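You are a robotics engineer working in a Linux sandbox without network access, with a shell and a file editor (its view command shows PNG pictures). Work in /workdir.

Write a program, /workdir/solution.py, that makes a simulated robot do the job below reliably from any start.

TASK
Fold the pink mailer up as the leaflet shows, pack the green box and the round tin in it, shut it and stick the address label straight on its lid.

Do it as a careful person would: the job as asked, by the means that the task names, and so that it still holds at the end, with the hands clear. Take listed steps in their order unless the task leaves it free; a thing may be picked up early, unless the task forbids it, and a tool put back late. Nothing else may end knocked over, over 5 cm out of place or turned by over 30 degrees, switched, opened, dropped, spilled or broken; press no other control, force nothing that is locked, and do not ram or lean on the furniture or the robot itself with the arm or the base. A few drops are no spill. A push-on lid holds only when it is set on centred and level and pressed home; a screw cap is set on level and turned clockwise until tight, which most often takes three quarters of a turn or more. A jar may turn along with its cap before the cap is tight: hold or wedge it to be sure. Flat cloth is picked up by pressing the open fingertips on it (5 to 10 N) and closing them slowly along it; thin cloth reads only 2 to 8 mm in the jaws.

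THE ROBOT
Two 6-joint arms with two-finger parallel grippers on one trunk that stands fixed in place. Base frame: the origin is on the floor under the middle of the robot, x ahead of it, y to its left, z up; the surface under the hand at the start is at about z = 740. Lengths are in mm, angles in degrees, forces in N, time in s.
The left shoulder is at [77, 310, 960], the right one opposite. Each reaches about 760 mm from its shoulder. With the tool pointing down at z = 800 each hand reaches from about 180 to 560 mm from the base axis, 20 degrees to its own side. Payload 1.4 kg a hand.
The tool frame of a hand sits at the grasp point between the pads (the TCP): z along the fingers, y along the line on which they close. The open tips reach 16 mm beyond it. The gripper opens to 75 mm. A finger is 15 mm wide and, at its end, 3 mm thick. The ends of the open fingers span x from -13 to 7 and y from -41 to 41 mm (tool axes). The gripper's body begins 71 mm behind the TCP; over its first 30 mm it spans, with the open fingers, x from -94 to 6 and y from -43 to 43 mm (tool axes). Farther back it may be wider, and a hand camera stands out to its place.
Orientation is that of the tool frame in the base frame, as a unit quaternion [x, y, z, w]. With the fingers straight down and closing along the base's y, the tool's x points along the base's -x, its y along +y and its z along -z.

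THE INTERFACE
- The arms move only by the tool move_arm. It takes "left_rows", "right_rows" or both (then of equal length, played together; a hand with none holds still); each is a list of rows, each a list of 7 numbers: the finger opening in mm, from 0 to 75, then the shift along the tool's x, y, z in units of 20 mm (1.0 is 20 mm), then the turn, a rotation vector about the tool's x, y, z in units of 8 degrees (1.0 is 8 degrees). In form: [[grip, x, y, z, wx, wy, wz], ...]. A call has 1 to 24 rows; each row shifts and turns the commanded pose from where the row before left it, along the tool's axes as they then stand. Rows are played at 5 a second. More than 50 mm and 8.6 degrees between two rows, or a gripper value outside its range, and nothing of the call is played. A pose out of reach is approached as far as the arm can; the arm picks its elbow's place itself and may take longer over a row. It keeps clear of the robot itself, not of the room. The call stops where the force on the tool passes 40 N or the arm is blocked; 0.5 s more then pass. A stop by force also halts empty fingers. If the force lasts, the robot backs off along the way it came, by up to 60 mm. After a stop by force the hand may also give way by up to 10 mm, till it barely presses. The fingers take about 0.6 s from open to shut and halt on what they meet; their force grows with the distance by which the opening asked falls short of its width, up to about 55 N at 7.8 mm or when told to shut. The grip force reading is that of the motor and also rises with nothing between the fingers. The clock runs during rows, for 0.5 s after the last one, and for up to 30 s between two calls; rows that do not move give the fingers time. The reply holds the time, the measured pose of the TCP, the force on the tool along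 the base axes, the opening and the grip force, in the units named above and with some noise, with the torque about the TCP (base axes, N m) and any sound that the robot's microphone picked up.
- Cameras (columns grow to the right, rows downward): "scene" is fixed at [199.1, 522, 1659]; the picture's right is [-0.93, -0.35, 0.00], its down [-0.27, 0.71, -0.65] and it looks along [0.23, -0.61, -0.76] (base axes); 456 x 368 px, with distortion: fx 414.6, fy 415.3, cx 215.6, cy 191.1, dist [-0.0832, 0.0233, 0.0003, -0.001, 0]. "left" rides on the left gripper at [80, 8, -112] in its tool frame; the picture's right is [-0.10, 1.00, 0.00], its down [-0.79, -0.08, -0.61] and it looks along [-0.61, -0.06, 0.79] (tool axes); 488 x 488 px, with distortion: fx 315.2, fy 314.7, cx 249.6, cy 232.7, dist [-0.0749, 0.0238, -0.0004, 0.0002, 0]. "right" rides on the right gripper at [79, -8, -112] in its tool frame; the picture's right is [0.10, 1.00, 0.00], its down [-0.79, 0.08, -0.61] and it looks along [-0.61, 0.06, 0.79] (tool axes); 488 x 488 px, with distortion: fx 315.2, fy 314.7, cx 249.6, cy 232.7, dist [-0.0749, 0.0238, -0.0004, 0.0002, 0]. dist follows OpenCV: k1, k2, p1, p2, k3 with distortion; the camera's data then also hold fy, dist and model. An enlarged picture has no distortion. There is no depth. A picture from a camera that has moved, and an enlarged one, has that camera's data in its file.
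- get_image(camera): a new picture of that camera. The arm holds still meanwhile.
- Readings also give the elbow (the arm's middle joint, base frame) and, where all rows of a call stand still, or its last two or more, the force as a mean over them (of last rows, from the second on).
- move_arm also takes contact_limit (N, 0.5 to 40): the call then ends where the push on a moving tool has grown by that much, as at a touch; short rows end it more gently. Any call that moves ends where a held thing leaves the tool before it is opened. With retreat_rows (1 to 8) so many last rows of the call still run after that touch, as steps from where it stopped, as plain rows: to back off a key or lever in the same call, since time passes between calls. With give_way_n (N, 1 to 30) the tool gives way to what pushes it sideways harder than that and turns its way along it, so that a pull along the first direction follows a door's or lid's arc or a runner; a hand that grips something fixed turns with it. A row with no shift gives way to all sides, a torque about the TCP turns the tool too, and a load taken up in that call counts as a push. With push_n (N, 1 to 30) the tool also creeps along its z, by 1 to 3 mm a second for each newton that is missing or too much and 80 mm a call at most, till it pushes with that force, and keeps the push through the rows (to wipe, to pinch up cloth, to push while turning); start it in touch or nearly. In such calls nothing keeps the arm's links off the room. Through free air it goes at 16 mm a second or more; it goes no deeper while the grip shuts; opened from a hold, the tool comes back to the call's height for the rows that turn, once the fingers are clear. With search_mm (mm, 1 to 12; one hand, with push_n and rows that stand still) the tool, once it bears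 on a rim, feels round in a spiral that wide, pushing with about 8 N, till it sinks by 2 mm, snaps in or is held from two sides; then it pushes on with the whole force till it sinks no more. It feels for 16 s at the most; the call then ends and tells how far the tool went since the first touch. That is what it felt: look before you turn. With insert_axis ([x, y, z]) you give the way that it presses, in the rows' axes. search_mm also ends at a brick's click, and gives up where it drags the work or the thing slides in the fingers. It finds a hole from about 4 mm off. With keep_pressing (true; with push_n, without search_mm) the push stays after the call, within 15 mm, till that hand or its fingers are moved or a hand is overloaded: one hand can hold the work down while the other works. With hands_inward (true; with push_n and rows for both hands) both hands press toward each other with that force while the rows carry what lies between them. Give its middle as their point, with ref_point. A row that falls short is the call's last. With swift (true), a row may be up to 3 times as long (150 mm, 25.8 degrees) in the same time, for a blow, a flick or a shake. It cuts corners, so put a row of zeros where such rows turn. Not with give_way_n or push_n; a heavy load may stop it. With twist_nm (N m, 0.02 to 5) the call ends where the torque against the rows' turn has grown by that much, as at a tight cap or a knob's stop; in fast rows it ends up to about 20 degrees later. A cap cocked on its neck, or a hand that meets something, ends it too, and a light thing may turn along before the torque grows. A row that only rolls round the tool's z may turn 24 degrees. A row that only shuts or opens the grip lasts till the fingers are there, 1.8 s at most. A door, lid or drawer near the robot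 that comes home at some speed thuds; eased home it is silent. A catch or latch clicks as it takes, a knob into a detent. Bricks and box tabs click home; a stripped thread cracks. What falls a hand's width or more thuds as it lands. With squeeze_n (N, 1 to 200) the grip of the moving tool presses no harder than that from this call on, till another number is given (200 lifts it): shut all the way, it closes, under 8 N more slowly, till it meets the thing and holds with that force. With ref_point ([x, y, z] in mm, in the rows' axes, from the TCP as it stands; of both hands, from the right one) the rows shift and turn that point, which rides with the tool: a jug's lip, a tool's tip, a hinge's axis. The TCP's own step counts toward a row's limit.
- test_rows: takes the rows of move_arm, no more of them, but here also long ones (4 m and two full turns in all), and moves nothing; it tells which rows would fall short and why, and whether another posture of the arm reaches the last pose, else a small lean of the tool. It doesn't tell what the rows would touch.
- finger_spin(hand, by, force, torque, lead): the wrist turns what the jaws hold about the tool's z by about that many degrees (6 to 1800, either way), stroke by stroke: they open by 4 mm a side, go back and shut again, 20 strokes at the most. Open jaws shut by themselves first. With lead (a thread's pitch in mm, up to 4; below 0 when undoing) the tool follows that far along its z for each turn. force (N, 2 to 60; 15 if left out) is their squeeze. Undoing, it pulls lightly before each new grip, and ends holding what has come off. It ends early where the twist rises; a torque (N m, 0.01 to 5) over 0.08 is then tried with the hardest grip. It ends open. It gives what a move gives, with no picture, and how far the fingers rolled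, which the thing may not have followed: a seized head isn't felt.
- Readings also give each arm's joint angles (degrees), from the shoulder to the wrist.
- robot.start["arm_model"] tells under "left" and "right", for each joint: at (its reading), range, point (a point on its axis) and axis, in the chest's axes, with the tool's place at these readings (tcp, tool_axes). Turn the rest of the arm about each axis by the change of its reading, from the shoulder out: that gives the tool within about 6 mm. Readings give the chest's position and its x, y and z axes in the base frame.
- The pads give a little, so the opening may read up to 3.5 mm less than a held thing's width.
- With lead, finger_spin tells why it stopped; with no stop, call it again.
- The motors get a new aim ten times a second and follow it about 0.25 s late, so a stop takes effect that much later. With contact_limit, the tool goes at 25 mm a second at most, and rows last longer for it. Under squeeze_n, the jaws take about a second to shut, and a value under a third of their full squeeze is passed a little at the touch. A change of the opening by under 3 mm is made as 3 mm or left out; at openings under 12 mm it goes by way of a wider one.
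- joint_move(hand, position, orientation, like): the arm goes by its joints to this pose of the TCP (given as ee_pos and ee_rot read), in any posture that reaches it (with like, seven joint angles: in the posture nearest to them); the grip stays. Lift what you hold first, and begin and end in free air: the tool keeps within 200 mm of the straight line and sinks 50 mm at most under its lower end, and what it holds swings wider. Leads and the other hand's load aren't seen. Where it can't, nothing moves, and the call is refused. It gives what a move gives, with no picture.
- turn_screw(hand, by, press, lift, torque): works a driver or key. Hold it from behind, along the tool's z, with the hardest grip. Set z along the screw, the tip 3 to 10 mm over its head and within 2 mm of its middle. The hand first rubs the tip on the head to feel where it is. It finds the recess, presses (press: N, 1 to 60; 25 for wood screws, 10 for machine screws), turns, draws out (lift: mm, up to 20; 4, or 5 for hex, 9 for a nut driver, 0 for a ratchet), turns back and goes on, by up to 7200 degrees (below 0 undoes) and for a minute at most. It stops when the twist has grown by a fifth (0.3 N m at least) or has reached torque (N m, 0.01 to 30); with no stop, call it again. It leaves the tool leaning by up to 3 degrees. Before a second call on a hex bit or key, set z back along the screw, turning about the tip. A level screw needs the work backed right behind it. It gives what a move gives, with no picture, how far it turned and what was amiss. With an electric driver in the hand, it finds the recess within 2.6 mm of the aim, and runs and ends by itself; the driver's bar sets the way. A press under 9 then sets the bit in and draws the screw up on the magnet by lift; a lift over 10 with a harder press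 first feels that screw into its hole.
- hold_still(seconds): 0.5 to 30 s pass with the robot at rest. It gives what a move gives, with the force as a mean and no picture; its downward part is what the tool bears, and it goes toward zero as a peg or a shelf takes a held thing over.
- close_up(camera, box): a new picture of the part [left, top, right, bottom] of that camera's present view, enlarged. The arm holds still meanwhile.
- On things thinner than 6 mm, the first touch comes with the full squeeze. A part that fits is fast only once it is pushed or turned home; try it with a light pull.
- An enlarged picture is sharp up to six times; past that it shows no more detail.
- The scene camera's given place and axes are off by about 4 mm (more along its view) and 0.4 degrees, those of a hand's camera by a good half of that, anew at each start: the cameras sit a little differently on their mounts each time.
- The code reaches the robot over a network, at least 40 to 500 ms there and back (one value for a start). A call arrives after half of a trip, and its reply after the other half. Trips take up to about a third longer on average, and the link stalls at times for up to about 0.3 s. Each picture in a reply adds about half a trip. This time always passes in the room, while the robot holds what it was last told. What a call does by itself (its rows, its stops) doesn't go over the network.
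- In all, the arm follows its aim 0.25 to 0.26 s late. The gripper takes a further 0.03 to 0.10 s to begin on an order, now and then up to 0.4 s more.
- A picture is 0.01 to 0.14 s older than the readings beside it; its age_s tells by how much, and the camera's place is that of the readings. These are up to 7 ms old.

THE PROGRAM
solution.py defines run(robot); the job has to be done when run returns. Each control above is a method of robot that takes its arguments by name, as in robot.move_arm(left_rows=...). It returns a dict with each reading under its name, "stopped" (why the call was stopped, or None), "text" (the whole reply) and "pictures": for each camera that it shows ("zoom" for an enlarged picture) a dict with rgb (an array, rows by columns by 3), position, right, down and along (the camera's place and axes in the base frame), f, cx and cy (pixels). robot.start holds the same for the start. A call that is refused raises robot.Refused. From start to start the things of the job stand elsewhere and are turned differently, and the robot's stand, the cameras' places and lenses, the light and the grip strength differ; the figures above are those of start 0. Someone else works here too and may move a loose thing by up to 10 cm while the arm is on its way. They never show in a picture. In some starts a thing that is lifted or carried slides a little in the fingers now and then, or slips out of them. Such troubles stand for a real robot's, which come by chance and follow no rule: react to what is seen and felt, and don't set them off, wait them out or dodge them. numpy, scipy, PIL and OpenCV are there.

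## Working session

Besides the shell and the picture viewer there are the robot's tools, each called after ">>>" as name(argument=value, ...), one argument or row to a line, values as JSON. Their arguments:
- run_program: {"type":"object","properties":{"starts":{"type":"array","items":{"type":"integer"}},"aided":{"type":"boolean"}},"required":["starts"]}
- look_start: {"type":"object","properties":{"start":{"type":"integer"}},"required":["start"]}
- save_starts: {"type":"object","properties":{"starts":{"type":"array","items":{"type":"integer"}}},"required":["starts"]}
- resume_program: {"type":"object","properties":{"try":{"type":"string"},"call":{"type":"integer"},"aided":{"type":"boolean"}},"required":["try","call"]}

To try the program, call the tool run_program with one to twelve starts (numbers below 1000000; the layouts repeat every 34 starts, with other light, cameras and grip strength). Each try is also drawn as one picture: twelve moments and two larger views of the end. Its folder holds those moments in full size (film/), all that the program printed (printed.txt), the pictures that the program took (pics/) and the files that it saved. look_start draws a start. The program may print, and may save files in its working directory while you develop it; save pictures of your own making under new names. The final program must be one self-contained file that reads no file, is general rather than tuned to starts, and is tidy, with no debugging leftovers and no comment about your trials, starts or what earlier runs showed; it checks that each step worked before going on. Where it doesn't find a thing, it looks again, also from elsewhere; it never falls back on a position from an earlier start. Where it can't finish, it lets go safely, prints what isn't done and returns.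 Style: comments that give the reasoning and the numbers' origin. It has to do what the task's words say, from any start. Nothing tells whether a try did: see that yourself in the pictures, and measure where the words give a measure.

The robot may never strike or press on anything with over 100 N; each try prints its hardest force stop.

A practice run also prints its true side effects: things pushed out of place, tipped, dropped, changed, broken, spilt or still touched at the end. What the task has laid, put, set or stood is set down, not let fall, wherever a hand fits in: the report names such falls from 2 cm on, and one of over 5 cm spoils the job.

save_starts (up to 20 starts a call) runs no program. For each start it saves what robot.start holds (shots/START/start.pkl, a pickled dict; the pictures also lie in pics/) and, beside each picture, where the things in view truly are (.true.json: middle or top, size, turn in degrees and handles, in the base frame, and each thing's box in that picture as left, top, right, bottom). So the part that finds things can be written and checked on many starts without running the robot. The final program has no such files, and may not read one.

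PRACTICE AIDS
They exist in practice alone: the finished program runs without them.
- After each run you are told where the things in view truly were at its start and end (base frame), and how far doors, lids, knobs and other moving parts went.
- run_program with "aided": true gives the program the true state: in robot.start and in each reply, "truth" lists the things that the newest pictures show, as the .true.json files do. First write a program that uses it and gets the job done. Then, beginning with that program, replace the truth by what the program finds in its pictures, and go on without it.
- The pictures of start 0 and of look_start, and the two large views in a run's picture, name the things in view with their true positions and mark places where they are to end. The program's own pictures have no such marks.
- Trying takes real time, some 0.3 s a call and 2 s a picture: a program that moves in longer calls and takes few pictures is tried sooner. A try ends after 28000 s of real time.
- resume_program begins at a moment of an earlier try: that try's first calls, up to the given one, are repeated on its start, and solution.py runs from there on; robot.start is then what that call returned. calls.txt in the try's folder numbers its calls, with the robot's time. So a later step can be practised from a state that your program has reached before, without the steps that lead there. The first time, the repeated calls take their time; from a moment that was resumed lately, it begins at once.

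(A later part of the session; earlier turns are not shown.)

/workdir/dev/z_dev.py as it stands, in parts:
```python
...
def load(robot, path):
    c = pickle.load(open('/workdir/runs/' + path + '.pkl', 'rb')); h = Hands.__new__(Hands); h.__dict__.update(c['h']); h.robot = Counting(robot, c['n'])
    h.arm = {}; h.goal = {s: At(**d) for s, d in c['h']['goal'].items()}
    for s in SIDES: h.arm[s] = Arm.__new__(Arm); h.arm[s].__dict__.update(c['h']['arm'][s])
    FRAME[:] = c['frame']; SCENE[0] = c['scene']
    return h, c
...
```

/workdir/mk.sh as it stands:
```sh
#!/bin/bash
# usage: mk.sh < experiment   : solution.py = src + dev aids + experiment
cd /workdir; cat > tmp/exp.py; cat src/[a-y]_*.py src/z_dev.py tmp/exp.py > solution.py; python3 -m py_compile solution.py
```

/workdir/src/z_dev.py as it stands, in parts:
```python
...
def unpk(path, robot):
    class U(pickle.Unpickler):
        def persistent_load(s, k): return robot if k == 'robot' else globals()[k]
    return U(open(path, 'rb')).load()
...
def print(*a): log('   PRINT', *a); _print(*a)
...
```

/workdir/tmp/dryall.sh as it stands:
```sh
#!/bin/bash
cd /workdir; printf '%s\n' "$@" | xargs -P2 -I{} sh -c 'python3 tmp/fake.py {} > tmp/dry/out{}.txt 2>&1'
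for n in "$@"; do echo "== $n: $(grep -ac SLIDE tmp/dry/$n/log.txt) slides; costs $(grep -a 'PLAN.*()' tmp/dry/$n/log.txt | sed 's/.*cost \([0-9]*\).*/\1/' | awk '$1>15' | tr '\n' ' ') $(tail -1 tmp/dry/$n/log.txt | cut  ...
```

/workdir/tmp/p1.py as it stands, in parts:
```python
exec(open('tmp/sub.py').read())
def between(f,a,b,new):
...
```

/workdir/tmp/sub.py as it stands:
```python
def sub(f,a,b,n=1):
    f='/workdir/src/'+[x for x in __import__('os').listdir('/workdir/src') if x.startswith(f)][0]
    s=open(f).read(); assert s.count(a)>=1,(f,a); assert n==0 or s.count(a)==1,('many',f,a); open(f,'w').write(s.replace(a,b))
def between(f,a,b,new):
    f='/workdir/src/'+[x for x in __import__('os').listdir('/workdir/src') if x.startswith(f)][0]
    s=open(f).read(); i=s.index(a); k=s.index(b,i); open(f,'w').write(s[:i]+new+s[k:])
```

```bash
cd /workdir; cat src/g_bench*; cat > tmp/t.py <<'EOF'
exec(open('tmp/load.py').read())
G=globals()
class Z: start=None
j,D=unpk('runs/096_start145/ck0.pkl',None)
b=j.bench; print(vars(b).keys())
EOF
python3 tmp/t.py
```

```text
# ---------------------------------------------------------------------------- the bench

def chroma(view):
    """The logarithms of red and of blue over green; shade and exposure leave them alone."""
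    c = np.log(cv2.GaussianBlur(view.rgb.astype(np.float32), (0, 0), 0.7) + 1)
    return c[..., [0, 2]] - c[..., 1:2]


def table_colour(views):
    """The table's chroma in one camera, taken from a band round the flat blank."""
    bands = []
    for view in views:
        away = cv2.distanceTransform((~view.pink).astype(np.uint8), cv2.DIST_L2, 3)
        bands.append(chroma(view)[(away > 6) & (away < 14) & ~view.dark & (view.rgb.max(-1) < 250)])
    return np.median(np.vstack(bands), 0)


def colour_masks(view, table):
    """Against the table's chroma, white and grey read (0.10, -0.09) and the green box (-0.3, -0.19)."""
    red, blue = np.moveaxis(chroma(view) - table, -1, 0)
    light = cv2.GaussianBlur(view.rgb[..., 1], (0, 0), 0.7).astype(float)
    bare = (np.hypot(red, blue) < 0.065) & (light > 85)
    level = np.median(light[bare]) if bare.sum() > 2000 else 1.05 * np.median(light[view.pink | (light > 120)])
    pale = (red - blue > 0.085) & (red > 0) & (red < 0.25)
    # Blur gives the dark box's outermost pixel the colour of its brighter surroundings.
    green = cv2.dilate(((red + blue < -0.2) & (blue < -0.03) & (light > 12)).astype(np.uint8), np.ones((3, 3)))
    return {"bare": bare & (light > 0.6 * level), "dark": light < 0.7 * level, "green box": green,
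            "tin": pale & (light > 0.55 * level), "label": pale & (light > min(1.02 * level, 235))}


BOX_CORNERS = grid([-0.5, 0.5], [-0.5, 0.5], [-0.5, 0.5])
ROUND = np.c_[cosd(np.arange(0, 360, 15)), sind(np.arange(0, 360, 15))]
# Each thing's size, the height of its middle over the table, and the corners of what shows of it
# (the tin's side mirrors the table, so only its lid counts).
THINGS = {"green box": (vec(106, 41, 18), 9, BOX_CORNERS),
          "tin": (vec(44, 44, 17), 8.5, np.c_[ROUND / 2, np.full(len(ROUND), 0.5)]),
          "label": (vec(80, 60, 0.3), 75.3, BOX_CORNERS)}


def spot(view, masks, name, floor=TABLE):
    """The patch of the thing's colour whose outline fits its shape best, as a Block; None if none fits
    to 2 mm. Outlines are compared by how far they reach in each of 24 directions."""
    size, height, corners = THINGS[name]
    mask = cv2.morphologyEx(masks[name].astype(np.uint8), cv2.MORPH_OPEN, cv2.getStructuringElement(cv2.MORPH_ELLIPSE, (5, 5)))
    found = []
    for patch in cv2.findContours(mask, cv2.RETR_LIST, cv2.CHAIN_APPROX_NONE)[0]:
        pixels = patch[:, 0].astype(float)
        if len(pixels) < 40 or not view.within(pixels).all():
            continue
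        middle, sides, yaw = cv2.minAreaRect(view.onto(pixels, floor + height + size[2] / 2)[:, :2].astype(np.float32))
        if not 0.75 < max(sides) / size[0] < 1.8 or not 0.75 < min(sides) / size[1] < 1.8:
            continue
        reach, scale = (pixels @ ROUND.T).max(0) + 0.5, norm(view.eye - [*middle, floor]) / view.focal[0]

        def misses(x):
            return scale * ((view.project(corners * size @ rz(x[2]).T + [*x[:2], floor + height]) @ ROUND.T).max(0) - reach)

        best = least_squares(misses, [*middle, yaw + 90 * (sides[0] < sides[1])], loss="soft_l1")
        block = Block((*best.x[:2], floor + height), wrap(best.x[2], 180), size)
        block.misfit, block.range = np.sqrt(np.mean(best.fun ** 2)), scale * view.focal[0]
        # Other white cards do not lie on a dark feeder.
        beside = view.project(block.centre + grid([10, 30, 50], [-42, 42], [0]) @ rz(block.yaw).T)
        if block.misfit < 2 and (name != "label" or pick(masks["dark"], beside).mean() > 0.6):
            found.append(block)
    return min(found, key=lambda block: block.misfit, default=None)


class Bench:
    """What stands round the mailer: heights over a grid of the table, and a few known blocks."""

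    CELL, CORNER, SHAPE = 10.0, vec(60, -700, TABLE), (85, 141, 40)
    CELLS = CORNER + CELL * grid(range(SHAPE[0]), range(SHAPE[1]), [0])

    def __init__(self, heights, edge=0.0):
        self.heights, self.edge, self.blocks = heights.reshape(self.SHAPE[:2]), edge, {}
        solid = self.CELL * np.arange(self.SHAPE[2]) < self.heights[..., None]
        self.field = self.CELL * (distance_transform_edt(~solid) - distance_transform_edt(solid).clip(1) + 0.5)

    def gap(self, spheres, skip=()):
        cells = np.moveaxis((spheres[..., :3] - self.CORNER) / self.CELL, -1, 0)
        gap = (map_coordinates(self.field, cells, order=1, mode="nearest") - spheres[..., 3]).min(-1)
        return np.min([gap] + [block.gap(spheres) for name, block in self.blocks.items() if name not in skip], 0)

    def note(self, name, block):
        self.blocks[name] = block
        if name == "label":  # it sticks out 25 mm from the top of its feeder
            self.blocks["feeder"] = Block(block.at(43, 0, -38), block.yaw, (118, 120, 75))


def survey(views, masks, blank, things):
    """The bench as these views show it: there is free air along every ray that ends on bare table."""
    levels = np.arange(0, 101, 10)
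    voxels = Bench.CELLS[:, None] + np.outer(levels, UP)
    flat = np.c_[Bench.CELLS, np.zeros(len(Bench.CELLS))][:, None]
    free, under = np.zeros(voxels.shape[:2], bool), blank.gap(flat) < 8
    for view, mask in zip(views, masks):
        # Opening the mask drops small blue patches, as on the leaflet; closing it drops the thin leads.
        bare = cv2.morphologyEx(mask["bare"].astype(np.uint8), cv2.MORPH_OPEN, np.ones((9, 9))) > 0
        free |= pick(bare, view.project(voxels)) & (norm(voxels - view.eye) < 3 * (view.eye[2] - voxels[..., 2]))
    clear = free[:, 0] | under
    for name, block in things.items():  # these have blocks of their own
        block = Block(block.at(43, 0, -75), block.yaw, (150, 150, 9)) if name == "label" else block
        clear |= block.gap(flat) < 25
    clear = clear.reshape(Bench.SHAPE[:2])
    x = Bench.CELLS[:, 0].reshape(clear.shape)
    edge = np.percentile(x[free[:, 0].reshape(clear.shape).argmax(0), 0][50:95], 20)
    clear |= x < edge + 40
    heights = np.where(free.any(1), levels[free.argmax(1)], 110).reshape(clear.shape)
    # What hides the table's far side is taken for an easel that leans back at 65 degrees.
    behind = x - np.maximum.accumulate(np.where(clear, x, 0), 0)
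    heights = np.where(heights > 100, np.where(x > 450, np.maximum(110, 20 + 2.2 * behind), 110), heights)
    # The stand's plate may hide the table's near part; it reaches at least as far as the blank does.
    bench = Bench(np.where(clear, 0, heights), min(edge, blank.points("rim")[:, 0].min()))
    for name, block in things.items():
        bench.note(name, block)
    return benchTraceback (most recent call last):
  File "/workdir/tmp/t.py", line 4, in <module>
    j,D=unpk('runs/096_start145/ck0.pkl',None)
        ^^^^
NameError: name 'unpk' is not defined
```

View /workdir/runs/096_start145/film/00.png

```text
The path /workdir/runs/096_start145/film/00.png does not exist. Please provide a valid path.
```

```bash
cd /workdir; cat tmp/load.py | head -12; ls runs/096_start145 runs/096_start145/film | head -40; cat > tmp/t.py <<'EOF'
import os,sys
os.chdir('/workdir/tmp'); __name__='sol'
exec(open('/workdir/solution.py').read())
os.chdir('/workdir')
j,D=unpk('runs/096_start145/ck0.pkl',None)
h=j.bench.heights
im=cv2.applyColorMap((h.clip(0,400)/400*255).astype(np.uint8)[::-1,::-1],cv2.COLORMAP_JET)
im=cv2.resize(im,None,fx=5,fy=5,interpolation=cv2.INTER_NEAREST)
sc=cv2.imread(sorted(glob.glob('runs/096_start145/film/*'))[0]); sc=cv2.resize(sc,(int(sc.shape[1]*425/sc.shape[0]),425))
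cv2.imwrite('tmp/a.png',np.hstack([im,sc]))
for y in range(-500,-200,30): print(y, h[25:60:3,(y+700)//10])
EOF
python3 tmp/t.py
```

```text
import glob,pickle,time,json,sys
for _f in sorted(glob.glob('/workdir/src/[a-y]_*.py')): exec(compile(open(_f).read(),_f,'exec'))
np.set_printoptions(precision=2,suppress=True,linewidth=220)
def truth0(n):
    T={}
    for cc in ['scene','left','right']:
        for t in json.load(open(f'/workdir/shots/{n%34}/pics/000_{cc}.true.json'))['things']: T[t['name']]=t
    return T
def draw(view,m,size=None):
    im=view.rgb[...,::-1].copy(); S=2; im=cv2.resize(im,None,fx=S,fy=S,interpolation=cv2.INTER_CUBIC)
    for p in view.contour()[0]: 
        x,y=np.round((p+.5)*S-.5).astype(int)
runs/096_start145:
calls.txt
ck0.npy
ck0.pkl
film
film.png
lags.pkl
log.txt
look0070.pkl
look0074.pkl
look0078.pkl
pics
printed.txt
solution.py

runs/096_start145/film:
00_0s.png
01_12s.png
02_18s.png
03_32s.png
04_43s.png
05_49s.png
06_65s.png
07_71s.png
08_83s.png
09_90s.png
10_92s.png
11_96s.png
-500 [110. 110. 110. 110. 110. 548. 614. 680. 746. 812. 878. 944.]
-470 [110. 110. 110. 110. 110. 548. 614. 680. 746. 812. 878. 944.]
-440 [110. 110. 110. 110. 110. 548. 614. 680. 746. 812. 878. 944.]
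-410 [110. 110. 110. 110. 110. 548. 614. 680. 746. 812. 878. 944.]
-380 [110. 110. 110. 110. 110. 548. 614. 680. 746. 812. 878. 944.]
-350 [110. 110. 110. 110. 110. 548. 614. 680. 746. 812. 878. 944.]
-320 [0. 0. 0. 0. 0. 0. 0. 0. 0. 0. 0. 0.]
-290 [0. 0. 0. 0. 0. 0. 0. 0. 0. 0. 0. 0.]
-260 [0. 0. 0. 0. 0. 0. 0. 0. 0. 0. 0. 0.]
-230 [ 0.  0.  0.  0.  0.  0.  0.  0.  0. 20.  0.  0.]
```

View /workdir/tmp/a.png

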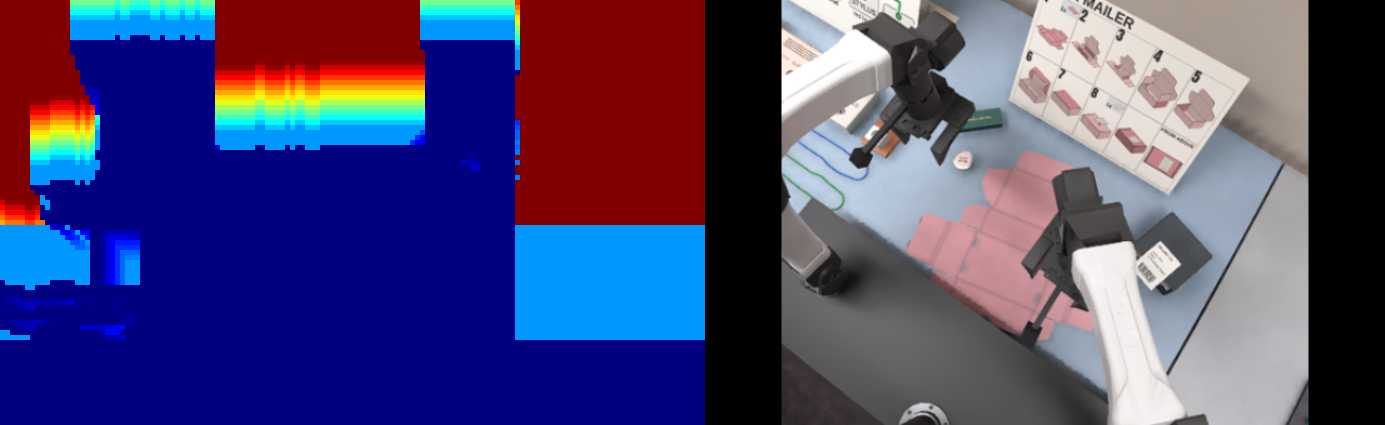

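```bash
cd /workdir; cat > tmp/e.py <<'EOF'
exec(open('tmp/sub.py').read())
sub('g',"""    behind = x - np.maximum.accumulate(np.where(clear, x, 0), 0)
    heights = np.where(heights > 100, np.where(x > 450, np.maximum(110, 20 + 2.2 * behind), 110), heights)""",
"""    seen_to = np.maximum.accumulate(np.where(clear, x, 0), 0)
    easel = np.where(seen_to > edge + 100, 20 + 2.2 * (x - np.maximum(seen_to, 450)), 0)
    heights = np.where(heights > 100, np.maximum(110, easel), heights)""")
EOF
python3 tmp/e.py; echo "def run(robot): dev_run(robot, extra=True, tries=2)" | ./mk.sh; time tmp/dryall.sh 5 14 9 17 26 28 31 1 2 3
```

```text
== 5: 0 slides; costs 19 19  #275 567.8 ===== END @275 cpu 8
== 14: 0 slides; costs 58  #286 579.0 ===== END @286 cpu 8
== 9: 0 slides; costs 191  #293 590.6 ===== END @293 cpu 9
== 17: 1 slides; costs  #277 564.6 ===== END @277 cpu 7
== 26: 1 slides; costs 72  #290 591.4 ===== END @290 cpu 8
== 28: 0 slides; costs  #268 553.4 ===== END @268 cpu 6
== 31: 1 slides; costs 113 64 37  #287 564.6 ===== END @287 cpu 9
== 1: 0 slides; costs 22  #283 576.0 ===== END @283 cpu 8
== 2: 0 slides; costs 80 28  #278 568.0 ===== END @278 cpu 8
== 3: 0 slides; costs  #275 562.4 ===== END @275 cpu 8
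real	0m41.860s
user	1m19.457s
sys	0m0.894s
```

>>> run_program(
  starts=[175,184,179,187,196,198,201,171,172,173],
  aided=true,
)

```text
start 175: the program ran to its end; ended at 251 s after 153 calls; force stops 0; side effects: none; picture: runs/097_start175/film.png
truly, at the start (base frame, mm): pink mailer middle [338.0, -79.0, 741.0], turned -88.0 degrees; green box middle [502.0, 187.0, 749.0], turned -137.0 degrees; pink mailer inside top [342.0, -79.0, 743.0], turned -88.0 degrees; round tin middle [325.0, 218.0, 748.0], turned -100.0 degrees; address label middle [443.0, -295.0, 815.0], turned -103.0 degrees; pink mailer left inner wall middle [331.0, 102.0, 741.0], turned to 0.0 degrees (shut 90.0, open 0.0); pink mailer right outer wall middle [342.0, -197.0, 741.0], turned to -0.0 degrees (shut 90.0, open 0.0); pink mailer right wall top middle [343.0, -229.0, 741.0], turned to 0.0 degrees (shut 90.0, open 0.0); pink mailer right inner wall middle [344.0, -261.0, 741.0], turned to 0.0 degrees (shut 90.0, open 0.0); pink mailer left wall top middle [332.0, 70.0, 741.0], turned to 0.0 degrees (shut 90.0, open 0.0); pink mailer right front ear middle [260.0, -191.0, 741.0], turned to -0.0 degrees (shut 90.0, open 0.0); pink mailer left outer wall middle [333.0, 38.0, 741.0], turned to -0.0 degrees (shut 90.0, open 0.0); pink mailer right back ear middle [423.0, -185.0, 741.0], turned to 0.0 degrees (shut 90.0, open 0.0); pink mailer left front ear middle [252.0, 26.0, 741.0], turned to -0.0 degrees (shut 90.0, open 0.0); label feeder middle [485.0, -305.0, 777.0], turned -103.0 degrees; pink mailer left back ear middle [415.0, 32.0, 741.0], turned to 0.0 degrees (shut 90.0, open 0.0)
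truly, at the end (base frame, mm): pink mailer middle [448.0, -36.0, 741.0], turned -108.0 degrees; green box middle [532.0, 286.0, 749.0], turned -136.0 degrees; pink mailer inside top [452.0, -37.0, 743.0], turned -108.0 degrees; round tin middle [325.0, 218.0, 748.0], turned -100.0 degrees; address label middle [443.0, -295.0, 815.0], turned -103.0 degrees; pink mailer right wall top middle [402.0, -179.0, 742.0], turned to 0.2 degrees (shut 90.0, open 0.0); pink mailer right inner wall middle [392.0, -209.0, 742.0], turned to 0.4 degrees (shut 90.0, open 0.0); pink mailer right outer wall middle [412.0, -148.0, 742.0], turned to 0.0 degrees (shut 90.0, open 0.0); pink mailer right front ear middle [337.0, -114.0, 742.0], turned to 0.9 degrees (shut 90.0, open 0.0); pink mailer right back ear middle [492.0, -164.0, 749.0], turned to 2.7 degrees (shut 90.0, open 0.0); pink mailer right lid wing middle [547.0, -171.0, 801.0], turned to 0.5 degrees (shut 90.0, open 0.0); label feeder middle [485.0, -305.0, 777.0], turned -103.0 degrees; pink mailer front wall middle [369.0, -11.0, 742.0], turned to 1.0 degrees (shut 90.0, open 0.0); pink mailer back wall middle [527.0, -61.0, 748.0], turned to 12.8 degrees (shut 90.0, open 0.0); pink mailer lid middle [577.0, -78.0, 800.0], turned to 48.6 degrees (shut 90.0, open 0.0); pink mailer tuck flap middle [612.0, -89.0, 869.0], turned to 1.1 degrees (shut 90.0, open 0.0)
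truly, parts that move: pink mailer left inner wall turns from 90 (shut) to 0 (open) degrees: 0 at the start, 0 to 0.9 on the way, 0.9 at the end; pink mailer right outer wall turns from 90 (shut) to 0 (open) degrees: -0 at the start, -0.3 to 8.5 on the way, 0 at the end; pink mailer right wall top turns from 90 (shut) to 0 (open) degrees: 0 at the start, 0 to 1.4 on the way, 0.2 at the end; pink mailer right inner wall turns from 90 (shut) to 0 (open) degrees: 0 at the start, 0 to 1.4 on the way, 0.4 at the end; pink mailer left wall top turns from 90 (shut) to 0 (open) degrees: 0 at the start, 0 to 1.2 on the way, 1.1 at the end; pink mailer right front ear turns from 90 (shut) to 0 (open) degrees: -0 at the start, -0 to 2.4 on the way, 0.9 at the end; pink mailer left outer wall turns from 90 (shut) to 0 (open) degrees: -0 at the start, -0.5 to 1 on the way, 0.4 at the end; pink mailer right back ear turns from 90 (shut) to 0 (open) degrees: 0 at the start, 0 to 14.4 on the way, 2.7 at the end
FAILED raising the front wall

start 184: the program ran to its end; ended at 212 s after 145 calls; force stops 0; side effects: none; picture: runs/097_start184/film.png
truly, at the start (base frame, mm): pink mailer middle [321.0, -39.0, 741.0], turned -86.0 degrees; green box middle [362.0, 203.0, 749.0], turned -12.0 degrees; pink mailer inside top [325.0, -39.0, 743.0], turned -86.0 degrees; round tin middle [467.0, 218.0, 748.0], turned 32.0 degrees; address label middle [453.0, -302.0, 815.0], turned -99.0 degrees; pink mailer right outer wall middle [330.0, -156.0, 741.0], turned to -0.0 degrees (shut 90.0, open 0.0); pink mailer right front ear middle [248.0, -154.0, 741.0], turned to -0.0 degrees (shut 90.0, open 0.0); pink mailer right wall top middle [332.0, -189.0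, 741.0], turned to 0.0 degrees (shut 90.0, open 0.0); pink mailer front wall middle [238.0, -46.0, 741.0], turned to 0.0 degrees (shut 90.0, open 0.0); pink mailer right back ear middle [410.0, -141.0, 741.0], turned to 0.0 degrees (shut 90.0, open 0.0); pink mailer back wall middle [404.0, -33.0, 741.0], turned to -0.0 degrees (shut 90.0, open 0.0); green lead middle [285.0, 428.0, 743.0]; pink mailer right inner wall middle [335.0, -220.0, 741.0], turned to 0.0 degrees (shut 90.0, open 0.0); green plug middle [265.0, 561.0, 747.0], turned -12.0 degrees; green plug middle [305.0, 561.0, 747.0], turned -9.0 degrees; blue lead middle [365.0, 428.0, 743.0]
truly, at the end (base frame, mm): pink mailer middle [281.0, 3.0, 778.0], turned -82.0 degrees; green box middle [362.0, 203.0, 749.0], turned -12.0 degrees; pink mailer inside top [285.0, 4.0, 777.0], turned -82.0 degrees; round tin middle [467.0, 218.0, 748.0], turned 32.0 degrees; address label middle [453.0, -302.0, 815.0], turned -99.0 degrees; pink mailer right inner wall middle [293.0, -176.0, 770.0], turned to 0.4 degrees (shut 90.0, open 0.0); pink mailer right wall top middle [293.0, -145.0, 774.0], turned to 0.6 degrees (shut 90.0, open 0.0); pink mailer right outer wall middle [293.0, -113.0, 779.0], turned to -13.4 degrees (shut 90.0, open 0.0); pink mailer right back ear middle [368.0, -96.0, 755.0], turned to 0.8 degrees (shut 90.0, open 0.0); pink mailer right lid wing middle [425.0, -76.0, 797.0], turned to 0.6 degrees (shut 90.0, open 0.0); pink mailer right front ear middle [226.0, -111.0, 827.0], turned to 0.8 degrees (shut 90.0, open 0.0); pink mailer left front ear middle [198.0, 104.0, 815.0], turned to 0.4 degrees (shut 90.0, open 0.0); label feeder middle [496.0, -309.0, 777.0], turned -99.0 degrees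; pink mailer front wall middle [211.0, -3.0, 822.0], turned to -0.9 degrees (shut 90.0, open 0.0); pink mailer left outer wall middle [266.0, 120.0, 772.0], turned to 0.6 degrees (shut 90.0, open 0.0); pink mailer left wall top middle [262.0, 152.0, 770.0], turned to 0.6 degrees (shut 90.0, open 0.0)
truly, parts that move: pink mailer right outer wall turns from 90 (shut) to 0 (open) degrees: -0 at the start, -14.2 to 7.9 on the way, -13.4 at the end; pink mailer right front ear turns from 90 (shut) to 0 (open) degrees: -0 at the start, -0 to 7.3 on the way, 0.8 at the end; pink mailer right wall top turns from 90 (shut) to 0 (open) degrees: 0 at the start, -0.6 to 1.3 on the way, 0.6 at the end; pink mailer front wall turns from 90 (shut) to 0 (open) degrees: 0 at the start, -0.9 to 62 on the way, -0.9 at the end; pink mailer right back ear turns from 90 (shut) to 0 (open) degrees: 0 at the start, 0 to 14.2 on the way, 0.8 at the end; pink mailer back wall turns from 90 (shut) to 0 (open) degrees: -0 at the start, -0 to 69.9 on the way, 29.5 at the end; pink mailer right inner wall turns from 90 (shut) to 0 (open) degrees: 0 at the start, -0.3 to 1.4 on the way, 0.4 at the end; pink mailer left inner wall turns from 90 (shut) to 0 (open) degrees: 0 at the start, 0 to 0.9 on the way, 0.7 at the end
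raising the front wall: the lid is not in the jaws
FAILED raising the front wall

start 179: the program ran to its end; ended at 227 s after 154 calls; force stops 0; side effects: none; picture: runs/097_start179/film.png
truly, at the start (base frame, mm): pink mailer middle [269.0, 58.0, 741.0], turned -79.0 degrees; green box middle [514.0, 303.0, 749.0], turned -47.0 degrees; pink mailer inside top [273.0, 58.0, 743.0], turned -79.0 degrees; round tin middle [415.0, 272.0, 748.0], turned 115.0 degrees; address label middle [431.0, -188.0, 815.0], turned -107.0 degrees; pink mailer right outer wall middle [292.0, -58.0, 741.0], turned to -0.0 degrees (shut 90.0, open 0.0); pink mailer right wall top middle [298.0, -89.0, 741.0], turned to 0.0 degrees (shut 90.0, open 0.0); pink mailer right front ear middle [210.0, -65.0, 741.0], turned to -0.0 degrees (shut 90.0, open 0.0); pink mailer right inner wall middle [304.0, -121.0, 741.0], turned to 0.0 degrees (shut 90.0, open 0.0); pink mailer right back ear middle [370.0, -33.0, 741.0], turned to 0.0 degrees (shut 90.0, open 0.0); pink mailer front wall middle [188.0, 42.0, 741.0], turned to 0.0 degrees (shut 90.0, open 0.0); pink mailer back wall middle [351.0, 74.0, 741.0], turned to -0.0 degrees (shut 90.0, open 0.0); pink mailer left inner wall middle [234.0, 236.0, 741.0], turned to 0.0 degrees (shut 90.0, open 0.0); pink mailer right lid wing middle [450.0, -7.0, 741.0], turned to 0.0 degrees (shut 90.0, open 0.0); pink mailer left wall top middle [240.0, 205.0, 741.0], turned to 0.0 degrees (shut 90.0, open 0.0); pink mailer left back ear middle [328.0, 180.0, 741.0], turned to 0.0 degrees (shut 90.0, open 0.0)
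truly, at the end (base frame, mm): pink mailer middle [324.0, 17.0, 741.0], turned -96.0 degrees; green box middle [514.0, 303.0, 749.0], turned -47.0 degrees; pink mailer inside top [328.0, 17.0, 743.0], turned -96.0 degrees; round tin middle [412.0, 338.0, 749.0], turned 112.0 degrees; address label middle [431.0, -188.0, 815.0], turned -107.0 degrees; pink mailer right inner wall middle [303.0, -163.0, 742.0], turned to 0.2 degrees (shut 90.0, open 0.0); pink mailer right wall top middle [307.0, -132.0, 742.0], turned to 0.3 degrees (shut 90.0, open 0.0); pink mailer right outer wall middle [310.0, -100.0, 742.0], turned to 0.1 degrees (shut 90.0, open 0.0); pink mailer right back ear middle [392.0, -100.0, 748.0], turned to 0.3 degrees (shut 90.0, open 0.0); pink mailer right front ear middle [230.0, -82.0, 742.0], turned to 1.2 degrees (shut 90.0, open 0.0); label feeder middle [472.0, -201.0, 777.0], turned -107.0 degrees; pink mailer right lid wing middle [455.0, -96.0, 797.0], turned to 7.5 degrees (shut 90.0, open 0.0); pink mailer left outer wall middle [337.0, 134.0, 742.0], turned to 0.7 degrees (shut 90.0, open 0.0); pink mailer left wall top middle [340.0, 166.0, 742.0], turned to 1.0 degrees (shut 90.0, open 0.0); pink mailer left front ear middle [255.0, 134.0, 742.0], turned to 1.3 degrees (shut 90.0, open 0.0); pink mailer left inner wall middle [344.0, 198.0, 744.0], turned to 0.9 degrees (shut 90.0, open 0.0)
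truly, parts that move: pink mailer right outer wall turns from 90 (shut) to 0 (open) degrees: -0 at the start, -0.3 to 1 on the way, 0.1 at the end; pink mailer right wall top turns from 90 (shut) to 0 (open) degrees: 0 at the start, 0 to 0.3 on the way, 0.3 at the end; pink mailer right front ear turns from 90 (shut) to 0 (open) degrees: -0 at the start, -0 to 1.2 on the way, 1.2 at the end; pink mailer right inner wall turns from 90 (shut) to 0 (open) degrees: 0 at the start, 0 to 0.2 on the way, 0.2 at the end; pink mailer right back ear turns from 90 (shut) to 0 (open) degrees: 0 at the start, 0 to 0.3 on the way, 0.3 at the end; pink mailer front wall turns from 90 (shut) to 0 (open) degrees: 0 at the start, 0 to 8.7 on the way, 0.5 at the end; pink mailer back wall turns from 90 (shut) to 0 (open) degrees: -0 at the start, -0 to 68.6 on the way, 13.1 at the end; pink mailer left inner wall turns from 90 (shut) to 0 (open) degrees: 0 at the start, 0 to 1.3 on the way, 0.9 at the end
raising the front wall: out of reach, approached as far as the arm can: row 8 (row 8: the arm would meet the robot's body; short by 11.0 mm and 3.0 degrees)
FAILED raising the front wall

start 187: the program ran to its end; ended at 178 s after 112 calls; force stops 0; side effects: none; picture: runs/097_start187/film.png
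truly, at the start (base frame, mm): pink mailer middle [341.0, 26.0, 741.0], turned -110.0 degrees; green box middle [685.0, 157.0, 749.0], turned 10.0 degrees; pink mailer inside top [345.0, 25.0, 743.0], turned -110.0 degrees; round tin middle [513.0, 249.0, 748.0], turned -44.0 degrees; address label middle [522.0, -231.0, 815.0], turned -89.0 degrees; pink mailer left wall top middle [392.0, 167.0, 741.0], turned to 0.0 degrees (shut 90.0, open 0.0); pink mailer left outer wall middle [381.0, 137.0, 741.0], turned to -0.0 degrees (shut 90.0, open 0.0); pink mailer left inner wall middle [403.0, 197.0, 741.0], turned to 0.0 degrees (shut 90.0, open 0.0); pink mailer left front ear middle [302.0, 156.0, 741.0], turned to -0.0 degrees (shut 90.0, open 0.0); pink mailer right front ear middle [227.0, -48.0, 741.0], turned to -0.0 degrees (shut 90.0, open 0.0); pink mailer right outer wall middle [301.0, -84.0, 741.0], turned to -0.0 degrees (shut 90.0, open 0.0); pink mailer right wall top middle [290.0, -115.0, 741.0], turned to 0.0 degrees (shut 90.0, open 0.0); pink mailer left back ear middle [455.0, 100.0, 741.0], turned to 0.0 degrees (shut 90.0, open 0.0); pink mailer right inner wall middle [279.0, -145.0, 741.0], turned to 0.0 degrees (shut 90.0, open 0.0); pink mailer front wall middle [264.0, 54.0, 741.0], turned to 0.0 degrees (shut 90.0, open 0.0); pink mailer right back ear middle [381.0, -104.0, 741.0], turned to 0.0 degrees (shut 90.0, open 0.0)
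truly, at the end (base frame, mm): pink mailer middle [304.0, 32.0, 742.0], turned -108.0 degrees; green box middle [685.0, 157.0, 749.0], turned 10.0 degrees; pink mailer inside top [308.0, 31.0, 743.0], turned -108.0 degrees; round tin middle [513.0, 249.0, 748.0], turned -44.0 degrees; address label middle [522.0, -231.0, 815.0], turned -89.0 degrees; pink mailer right inner wall middle [248.0, -140.0, 742.0], turned to 0.9 degrees (shut 90.0, open 0.0); pink mailer right wall top middle [257.0, -110.0, 742.0], turned to 0.8 degrees (shut 90.0, open 0.0); pink mailer right lid wing middle [370.0, -93.0, 823.0], turned to 0.0 degrees (shut 90.0, open 0.0); pink mailer right outer wall middle [267.0, -79.0, 742.0], turned to -0.0 degrees (shut 90.0, open 0.0); pink mailer tuck flap middle [397.0, 2.0, 900.0], turned to -1.1 degrees (shut 90.0, open 0.0); pink mailer right back ear middle [344.0, -95.0, 756.0], turned to 1.1 degrees (shut 90.0, open 0.0); pink mailer right front ear middle [193.0, -46.0, 742.0], turned to 1.1 degrees (shut 90.0, open 0.0); pink mailer left front ear middle [260.0, 161.0, 742.0], turned to 0.1 degrees (shut 90.0, open 0.0); pink mailer left lid wing middle [427.0, 95.0, 823.0], turned to 9.9 degrees (shut 90.0, open 0.0); pink mailer front wall middle [225.0, 58.0, 742.0], turned to -0.1 degrees (shut 90.0, open 0.0); pink mailer left outer wall middle [340.0, 144.0, 742.0], turned to 0.1 degrees (shut 90.0, open 0.0)
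truly, parts that move: pink mailer left wall top turns from 90 (shut) to 0 (open) degrees: 0 at the start, 0 to 0.1 on the way, 0.1 at the end; pink mailer left outer wall turns from 90 (shut) to 0 (open) degrees: -0 at the start, -0.4 to 2.2 on the way, 0.1 at the end; pink mailer left inner wall turns from 90 (shut) to 0 (open) degrees: 0 at the start, 0 to 0.1 on the way, 0.1 at the end; pink mailer left front ear turns from 90 (shut) to 0 (open) degrees: -0 at the start, -0 to 0.1 on the way, 0.1 at the end; pink mailer right front ear turns from 90 (shut) to 0 (open) degrees: -0 at the start, -0 to 7.2 on the way, 1.1 at the end; pink mailer right outer wall turns from 90 (shut) to 0 (open) degrees: -0 at the start, -0.1 to 7.9 on the way, -0 at the end; pink mailer right wall top turns from 90 (shut) to 0 (open) degrees: 0 at the start, 0 to 1.3 on the way, 0.8 at the end; pink mailer left back ear turns from 90 (shut) to 0 (open) degrees: 0 at the start, 0 to 0.8 on the way, 0.7 at the end
raising the front wall: the lid is not in the jaws
raising the front wall: the lid is not in the jaws
FAILED raising the front wall

start 196: the program ran to its end; ended at 240 s after 160 calls; force stops 0; side effects: none; picture: runs/097_start196/film.png
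truly, at the start (base frame, mm): pink mailer middle [415.0, 54.0, 741.0], turned -52.0 degrees; green box middle [658.0, 353.0, 749.0], turned 125.0 degrees; pink mailer inside top [418.0, 56.0, 743.0], turned -52.0 degrees; round tin middle [374.0, 332.0, 748.0], turned 124.0 degrees; address label middle [570.0, -231.0, 815.0], turned -69.0 degrees; pink mailer front wall middle [350.0, 3.0, 741.0], turned to 0.0 degrees (shut 90.0, open 0.0); pink mailer left inner wall middle [304.0, 197.0, 741.0], turned to 0.0 degrees (shut 90.0, open 0.0); pink mailer left front ear middle [284.0, 90.0, 741.0], turned to -0.0 degrees (shut 90.0, open 0.0); pink mailer left wall top middle [323.0, 172.0, 741.0], turned to 0.0 degrees (shut 90.0, open 0.0); pink mailer right front ear middle [417.0, -82.0, 741.0], turned to -0.0 degrees (shut 90.0, open 0.0); pink mailer left outer wall middle [343.0, 147.0, 741.0], turned to -0.0 degrees (shut 90.0, open 0.0); pink mailer left back ear middle [413.0, 190.0, 741.0], turned to 0.0 degrees (shut 90.0, open 0.0); pink mailer left lid wing middle [485.0, 232.0, 741.0], turned to 0.0 degrees (shut 90.0, open 0.0); pink mailer right outer wall middle [487.0, -39.0, 741.0], turned to -0.0 degrees (shut 90.0, open 0.0); pink mailer right wall top middle [507.0, -65.0, 741.0], turned to 0.0 degrees (shut 90.0, open 0.0); pink mailer back wall middle [481.0, 105.0, 741.0], turned to -0.0 degrees (shut 90.0, open 0.0)
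truly, at the end (base frame, mm): pink mailer middle [374.0, -20.0, 742.0], turned -85.0 degrees; pink mailer inside top [378.0, -20.0, 743.0], turned -85.0 degrees; round tin middle [374.0, 332.0, 748.0], turned 124.0 degrees; address label middle [570.0, -231.0, 815.0], turned -69.0 degrees; pink mailer right inner wall middle [392.0, -201.0, 743.0], turned to 0.5 degrees (shut 90.0, open 0.0); pink mailer right wall top middle [389.0, -169.0, 742.0], turned to 0.2 degrees (shut 90.0, open 0.0); pink mailer tuck flap middle [478.0, -10.0, 898.0], turned to -0.0 degrees (shut 90.0, open 0.0); pink mailer right front ear middle [304.0, -136.0, 742.0], turned to 1.0 degrees (shut 90.0, open 0.0); pink mailer right outer wall middle [386.0, -137.0, 742.0], turned to 0.4 degrees (shut 90.0, open 0.0); pink mailer left lid wing middle [468.0, 87.0, 821.0], turned to 5.1 degrees (shut 90.0, open 0.0); pink mailer right lid wing middle [488.0, -108.0, 821.0], turned to 0.2 degrees (shut 90.0, open 0.0); pink mailer left front ear middle [283.0, 80.0, 742.0], turned to 0.9 degrees (shut 90.0, open 0.0); pink mailer left outer wall middle [363.0, 97.0, 742.0], turned to 0.3 degrees (shut 90.0, open 0.0); pink mailer left wall top middle [360.0, 129.0, 742.0], turned to 0.8 degrees (shut 90.0, open 0.0); pink mailer right back ear middle [463.0, -121.0, 755.0], turned to 3.3 degrees (shut 90.0, open 0.0); pink mailer left inner wall middle [357.0, 161.0, 743.0], turned to 0.7 degrees (shut 90.0, open 0.0)
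truly, parts that move: pink mailer front wall turns from 90 (shut) to 0 (open) degrees: 0 at the start, -0.2 to 0.4 on the way, -0.1 at the end; pink mailer left inner wall turns from 90 (shut) to 0 (open) degrees: 0 at the start, 0 to 0.7 on the way, 0.7 at the end; pink mailer left front ear turns from 90 (shut) to 0 (open) degrees: -0 at the start, -1.3 to 0.9 on the way, 0.9 at the end; pink mailer left wall top turns from 90 (shut) to 0 (open) degrees: 0 at the start, 0 to 0.8 on the way, 0.8 at the end; pink mailer right front ear turns from 90 (shut) to 0 (open) degrees: -0 at the start, -0 to 5.8 on the way, 1 at the end; pink mailer left outer wall turns from 90 (shut) to 0 (open) degrees: -0 at the start, -0.7 to 1.3 on the way, 0.3 at the end; pink mailer left back ear turns from 90 (shut) to 0 (open) degrees: 0 at the start, 0 to 1.7 on the way, 1.3 at the end; pink mailer left lid wing turns from 90 (shut) to 0 (open) degrees: 0 at the start, -2.1 to 16.4 on the way, 5.1 at the end
raising the front wall: the lid is not in the jaws
raising the front wall: the lid is not in the jaws
FAILED raising the front wall

start 198: the program ran to its end; ended at 150 s after 114 calls; force stops 0; side effects: none; picture: runs/097_start198/film.png
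truly, at the start (base frame, mm): pink mailer middle [358.0, -22.0, 741.0], turned -59.0 degrees; green box middle [560.0, 219.0, 749.0], turned 161.0 degrees; pink mailer inside top [362.0, -20.0, 743.0], turned -59.0 degrees; round tin middle [510.0, 322.0, 748.0], turned -63.0 degrees; address label middle [539.0, -182.0, 815.0], turned -86.0 degrees; pink mailer left inner wall middle [265.0, 134.0, 741.0], turned to 0.0 degrees (shut 90.0, open 0.0); pink mailer left back ear middle [372.0, 114.0, 741.0], turned to 0.0 degrees (shut 90.0, open 0.0); pink mailer front wall middle [287.0, -64.0, 741.0], turned to 0.0 degrees (shut 90.0, open 0.0); pink mailer left wall top middle [281.0, 107.0, 741.0], turned to 0.0 degrees (shut 90.0, open 0.0); pink mailer left lid wing middle [449.0, 148.0, 741.0], turned to 0.0 degrees (shut 90.0, open 0.0); pink mailer left outer wall middle [298.0, 79.0, 741.0], turned to -0.0 degrees (shut 90.0, open 0.0); pink mailer left front ear middle [232.0, 29.0, 741.0], turned to -0.0 degrees (shut 90.0, open 0.0); pink mailer right front ear middle [344.0, -157.0, 741.0], turned to -0.0 degrees (shut 90.0, open 0.0); pink mailer right outer wall middle [419.0, -122.0, 741.0], turned to -0.0 degrees (shut 90.0, open 0.0); pink mailer back wall middle [429.0, 21.0, 741.0], turned to -0.0 degrees (shut 90.0, open 0.0); pink mailer right wall top middle [435.0, -150.0, 741.0], turned to 0.0 degrees (shut 90.0, open 0.0)
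truly, at the end (base frame, mm): pink mailer middle [385.0, -39.0, 742.0], turned -83.0 degrees; green box middle [560.0, 219.0, 749.0], turned 161.0 degrees; pink mailer inside top [389.0, -39.0, 743.0], turned -83.0 degrees; round tin middle [510.0, 322.0, 748.0], turned -63.0 degrees; address label middle [539.0, -182.0, 815.0], turned -86.0 degrees; pink mailer right inner wall middle [408.0, -220.0, 742.0], turned to 0.7 degrees (shut 90.0, open 0.0); pink mailer right wall top middle [404.0, -188.0, 742.0], turned to 0.5 degrees (shut 90.0, open 0.0); pink mailer right lid wing middle [502.0, -123.0, 820.0], turned to 0.4 degrees (shut 90.0, open 0.0); pink mailer right outer wall middle [400.0, -156.0, 742.0], turned to 0.0 degrees (shut 90.0, open 0.0); pink mailer right front ear middle [318.0, -158.0, 742.0], turned to 0.7 degrees (shut 90.0, open 0.0); pink mailer right back ear middle [476.0, -137.0, 755.0], turned to 3.5 degrees (shut 90.0, open 0.0); pink mailer tuck flap middle [489.0, -26.0, 897.0], turned to -0.4 degrees (shut 90.0, open 0.0); pink mailer left lid wing middle [475.0, 71.0, 820.0], turned to 6.3 degrees (shut 90.0, open 0.0); pink mailer left front ear middle [290.0, 58.0, 742.0], turned to 0.9 degrees (shut 90.0, open 0.0); pink mailer left outer wall middle [369.0, 77.0, 742.0], turned to 0.5 degrees (shut 90.0, open 0.0); pink mailer left wall top middle [365.0, 109.0, 742.0], turned to 1.1 degrees (shut 90.0, open 0.0)
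truly, parts that move: pink mailer left inner wall turns from 90 (shut) to 0 (open) degrees: 0 at the start, 0 to 1 on the way, 1 at the end; pink mailer left back ear turns from 90 (shut) to 0 (open) degrees: 0 at the start, 0 to 2.2 on the way, 1.3 at the end; pink mailer front wall turns from 90 (shut) to 0 (open) degrees: 0 at the start, 0 to 0 on the way, -0 at the end; pink mailer left wall top turns from 90 (shut) to 0 (open) degrees: 0 at the start, 0 to 1.1 on the way, 1.1 at the end; pink mailer left lid wing turns from 90 (shut) to 0 (open) degrees: 0 at the start, -1 to 15.4 on the way, 6.3 at the end; pink mailer left outer wall turns from 90 (shut) to 0 (open) degrees: -0 at the start, -0.6 to 1.7 on the way, 0.5 at the end; pink mailer left front ear turns from 90 (shut) to 0 (open) degrees: -0 at the start, -0 to 0.9 on the way, 0.9 at the end; pink mailer right front ear turns from 90 (shut) to 0 (open) degrees: -0 at the start, -0 to 7 on the way, 0.7 at the end
raising the front wall: the lid is not in the jaws
raising the front wall: the lid is not in the jaws
FAILED raising the front wall

start 201: the program ran to its end; ended at 240 s after 130 calls; force stops 0; side effects: none; picture: runs/097_start201/film.png
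truly, at the start (base frame, mm): pink mailer middle [222.0, 97.0, 741.0], turned -88.0 degrees; green box middle [359.0, 336.0, 749.0], turned 109.0 degrees; pink mailer inside top [226.0, 97.0, 743.0], turned -88.0 degrees; round tin middle [505.0, 323.0, 748.0], turned -96.0 degrees; address label middle [429.0, -215.0, 815.0], turned -70.0 degrees; pink mailer right back ear middle [307.0, -8.0, 741.0], turned to 0.0 degrees (shut 90.0, open 0.0); pink mailer right outer wall middle [226.0, -20.0, 741.0], turned to -0.0 degrees (shut 90.0, open 0.0); pink mailer right wall top middle [227.0, -52.0, 741.0], turned to 0.0 degrees (shut 90.0, open 0.0); pink mailer left inner wall middle [215.0, 279.0, 741.0], turned to 0.0 degrees (shut 90.0, open 0.0); pink mailer left back ear middle [299.0, 209.0, 741.0], turned to 0.0 degrees (shut 90.0, open 0.0); pink mailer left wall top middle [216.0, 247.0, 741.0], turned to 0.0 degrees (shut 90.0, open 0.0); pink mailer right inner wall middle [228.0, -84.0, 741.0], turned to 0.0 degrees (shut 90.0, open 0.0); pink mailer left outer wall middle [217.0, 215.0, 741.0], turned to -0.0 degrees (shut 90.0, open 0.0); pink mailer back wall middle [305.0, 100.0, 741.0], turned to -0.0 degrees (shut 90.0, open 0.0); pink mailer right front ear middle [144.0, -14.0, 741.0], turned to -0.0 degrees (shut 90.0, open 0.0); pink mailer right lid wing middle [390.0, 5.0, 741.0], turned to 0.0 degrees (shut 90.0, open 0.0)
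truly, at the end (base frame, mm): pink mailer middle [384.0, 57.0, 741.0], turned -46.0 degrees; green box middle [359.0, 336.0, 749.0], turned 109.0 degrees; pink mailer inside top [387.0, 60.0, 743.0], turned -46.0 degrees; round tin middle [505.0, 323.0, 748.0], turned -96.0 degrees; address label middle [429.0, -215.0, 815.0], turned -70.0 degrees; label feeder middle [470.0, -200.0, 777.0], turned -70.0 degrees; pink mailer tuck flap middle [458.0, 127.0, 898.0], turned to -1.5 degrees (shut 90.0, open 0.0); pink mailer left lid wing middle [390.0, 199.0, 821.0], turned to 5.7 degrees (shut 90.0, open 0.0); pink mailer right front ear middle [399.0, -78.0, 742.0], turned to 1.0 degrees (shut 90.0, open 0.0); pink mailer right inner wall middle [509.0, -74.0, 742.0], turned to -0.1 degrees (shut 90.0, open 0.0); pink mailer right wall top middle [487.0, -51.0, 742.0], turned to 0.0 degrees (shut 90.0, open 0.0); pink mailer right outer wall middle [465.0, -28.0, 742.0], turned to 0.3 degrees (shut 90.0, open 0.0); pink mailer lid middle [459.0, 129.0, 820.0], turned to 65.4 degrees (shut 90.0, open 0.0); pink mailer left back ear middle [366.0, 190.0, 754.0], turned to 1.1 degrees (shut 90.0, open 0.0); pink mailer left wall top middle [281.0, 166.0, 742.0], turned to -0.0 degrees (shut 90.0, open 0.0); pink mailer left outer wall middle [303.0, 143.0, 742.0], turned to 0.0 degrees (shut 90.0, open 0.0)
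truly, parts that move: pink mailer right back ear turns from 90 (shut) to 0 (open) degrees: 0 at the start, 0 to 14.9 on the way, 1.6 at the end; pink mailer right outer wall turns from 90 (shut) to 0 (open) degrees: -0 at the start, -0 to 8.8 on the way, 0.3 at the end; pink mailer right wall top turns from 90 (shut) to 0 (open) degrees: 0 at the start, 0 to 1.4 on the way, 0 at the end; pink mailer left inner wall turns from 90 (shut) to 0 (open) degrees: 0 at the start, -0.1 to 0.2 on the way, -0.1 at the end; pink mailer left back ear turns from 90 (shut) to 0 (open) degrees: 0 at the start, 0 to 1.4 on the way, 1.1 at the end; pink mailer left wall top turns from 90 (shut) to 0 (open) degrees: 0 at the start, 0 to 0.3 on the way, -0 at the end; pink mailer right inner wall turns from 90 (shut) to 0 (open) degrees: 0 at the start, -0.1 to 1.4 on the way, -0.1 at the end; pink mailer left outer wall turns from 90 (shut) to 0 (open) degrees: -0 at the start, -0.4 to 2.6 on the way, 0 at the end
raising the back wall: the lid is not in the jaws
FAILED raising the back wall

start 171: the program ran to its end; ended at 307 s after 175 calls; force stops 0; side effects: none; picture: runs/097_start171/film.png
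truly, at the start (base frame, mm): pink mailer middle [381.0, -84.0, 741.0], turned -74.0 degrees; green box middle [426.0, 186.0, 749.0], turned -1.0 degrees; pink mailer inside top [384.0, -83.0, 743.0], turned -74.0 degrees; round tin middle [552.0, 274.0, 748.0], turned -162.0 degrees; address label middle [527.0, -247.0, 815.0], turned -91.0 degrees; pink mailer right front ear middle [333.0, -211.0, 741.0], turned to -0.0 degrees (shut 90.0, open 0.0); pink mailer right outer wall middle [414.0, -197.0, 741.0], turned to -0.0 degrees (shut 90.0, open 0.0); pink mailer front wall middle [301.0, -107.0, 741.0], turned to 0.0 degrees (shut 90.0, open 0.0); pink mailer right wall top middle [423.0, -228.0, 741.0], turned to 0.0 degrees (shut 90.0, open 0.0); pink mailer right inner wall middle [432.0, -258.0, 741.0], turned to 0.0 degrees (shut 90.0, open 0.0); pink mailer right back ear middle [490.0, -165.0, 741.0], turned to 0.0 degrees (shut 90.0, open 0.0); pink mailer back wall middle [460.0, -61.0, 741.0], turned to -0.0 degrees (shut 90.0, open 0.0); pink mailer left inner wall middle [329.0, 90.0, 741.0], turned to 0.0 degrees (shut 90.0, open 0.0); pink mailer left wall top middle [338.0, 60.0, 741.0], turned to 0.0 degrees (shut 90.0, open 0.0); pink mailer left front ear middle [271.0, -3.0, 741.0], turned to -0.0 degrees (shut 90.0, open 0.0); label feeder middle [570.0, -248.0, 777.0], turned -91.0 degrees
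truly, at the end (base frame, mm): pink mailer middle [398.0, -4.0, 741.0], turned -65.0 degrees; green box middle [439.0, 194.0, 749.0], turned -2.0 degrees; pink mailer inside top [402.0, -2.0, 743.0], turned -65.0 degrees; round tin middle [552.0, 274.0, 748.0], turned -162.0 degrees; address label middle [527.0, -247.0, 815.0], turned -91.0 degrees; pink mailer left outer wall middle [348.0, 102.0, 742.0], turned to 0.0 degrees (shut 90.0, open 0.0); pink mailer left wall top middle [334.0, 132.0, 742.0], turned to 1.0 degrees (shut 90.0, open 0.0); pink mailer left back ear middle [422.0, 127.0, 757.0], turned to 1.2 degrees (shut 90.0, open 0.0); pink mailer left inner wall middle [321.0, 160.0, 743.0], turned to 1.0 degrees (shut 90.0, open 0.0); pink mailer left lid wing middle [465.0, 136.0, 823.0], turned to 2.7 degrees (shut 90.0, open 0.0); pink mailer left front ear middle [278.0, 60.0, 742.0], turned to 1.1 degrees (shut 90.0, open 0.0); pink mailer back wall middle [469.0, 29.0, 757.0], turned to 32.4 degrees (shut 90.0, open 0.0); pink mailer lid middle [508.0, 47.0, 822.0], turned to 37.6 degrees (shut 90.0, open 0.0); pink mailer front wall middle [323.0, -39.0, 742.0], turned to 0.0 degrees (shut 90.0, open 0.0); pink mailer tuck flap middle [532.0, 59.0, 895.0], turned to -1.1 degrees (shut 90.0, open 0.0); pink mailer right front ear middle [358.0, -111.0, 765.0], turned to 103.1 degrees (shut 90.0, open 0.0)
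truly, parts that move: pink mailer right front ear turns from 90 (shut) to 0 (open) degrees: -0 at the start, -0 to 172 on the way, 103.1 at the end; pink mailer right outer wall turns from 90 (shut) to 0 (open) degrees: -0 at the start, -0.2 to 6.5 on the way, 0 at the end; pink mailer front wall turns from 90 (shut) to 0 (open) degrees: 0 at the start, -1.2 to 4.5 on the way, 0 at the end; pink mailer right wall top turns from 90 (shut) to 0 (open) degrees: 0 at the start, 0 to 1.3 on the way, 0.4 at the end; pink mailer right inner wall turns from 90 (shut) to 0 (open) degrees: 0 at the start, 0 to 1.3 on the way, 0.6 at the end; pink mailer right back ear turns from 90 (shut) to 0 (open) degrees: 0 at the start, 0 to 14.4 on the way, 4.2 at the end; pink mailer back wall turns from 90 (shut) to 0 (open) degrees: -0 at the start, -0 to 68.2 on the way, 32.4 at the end; pink mailer left inner wall turns from 90 (shut) to 0 (open) degrees: 0 at the start, 0 to 1.2 on the way, 1 at the end
FAILED raising the front wall

start 172: the program ran to its end; ended at 222 s after 137 calls; force stops 1, the hardest at 40 N; side effects: none; picture: runs/097_start172/film.png
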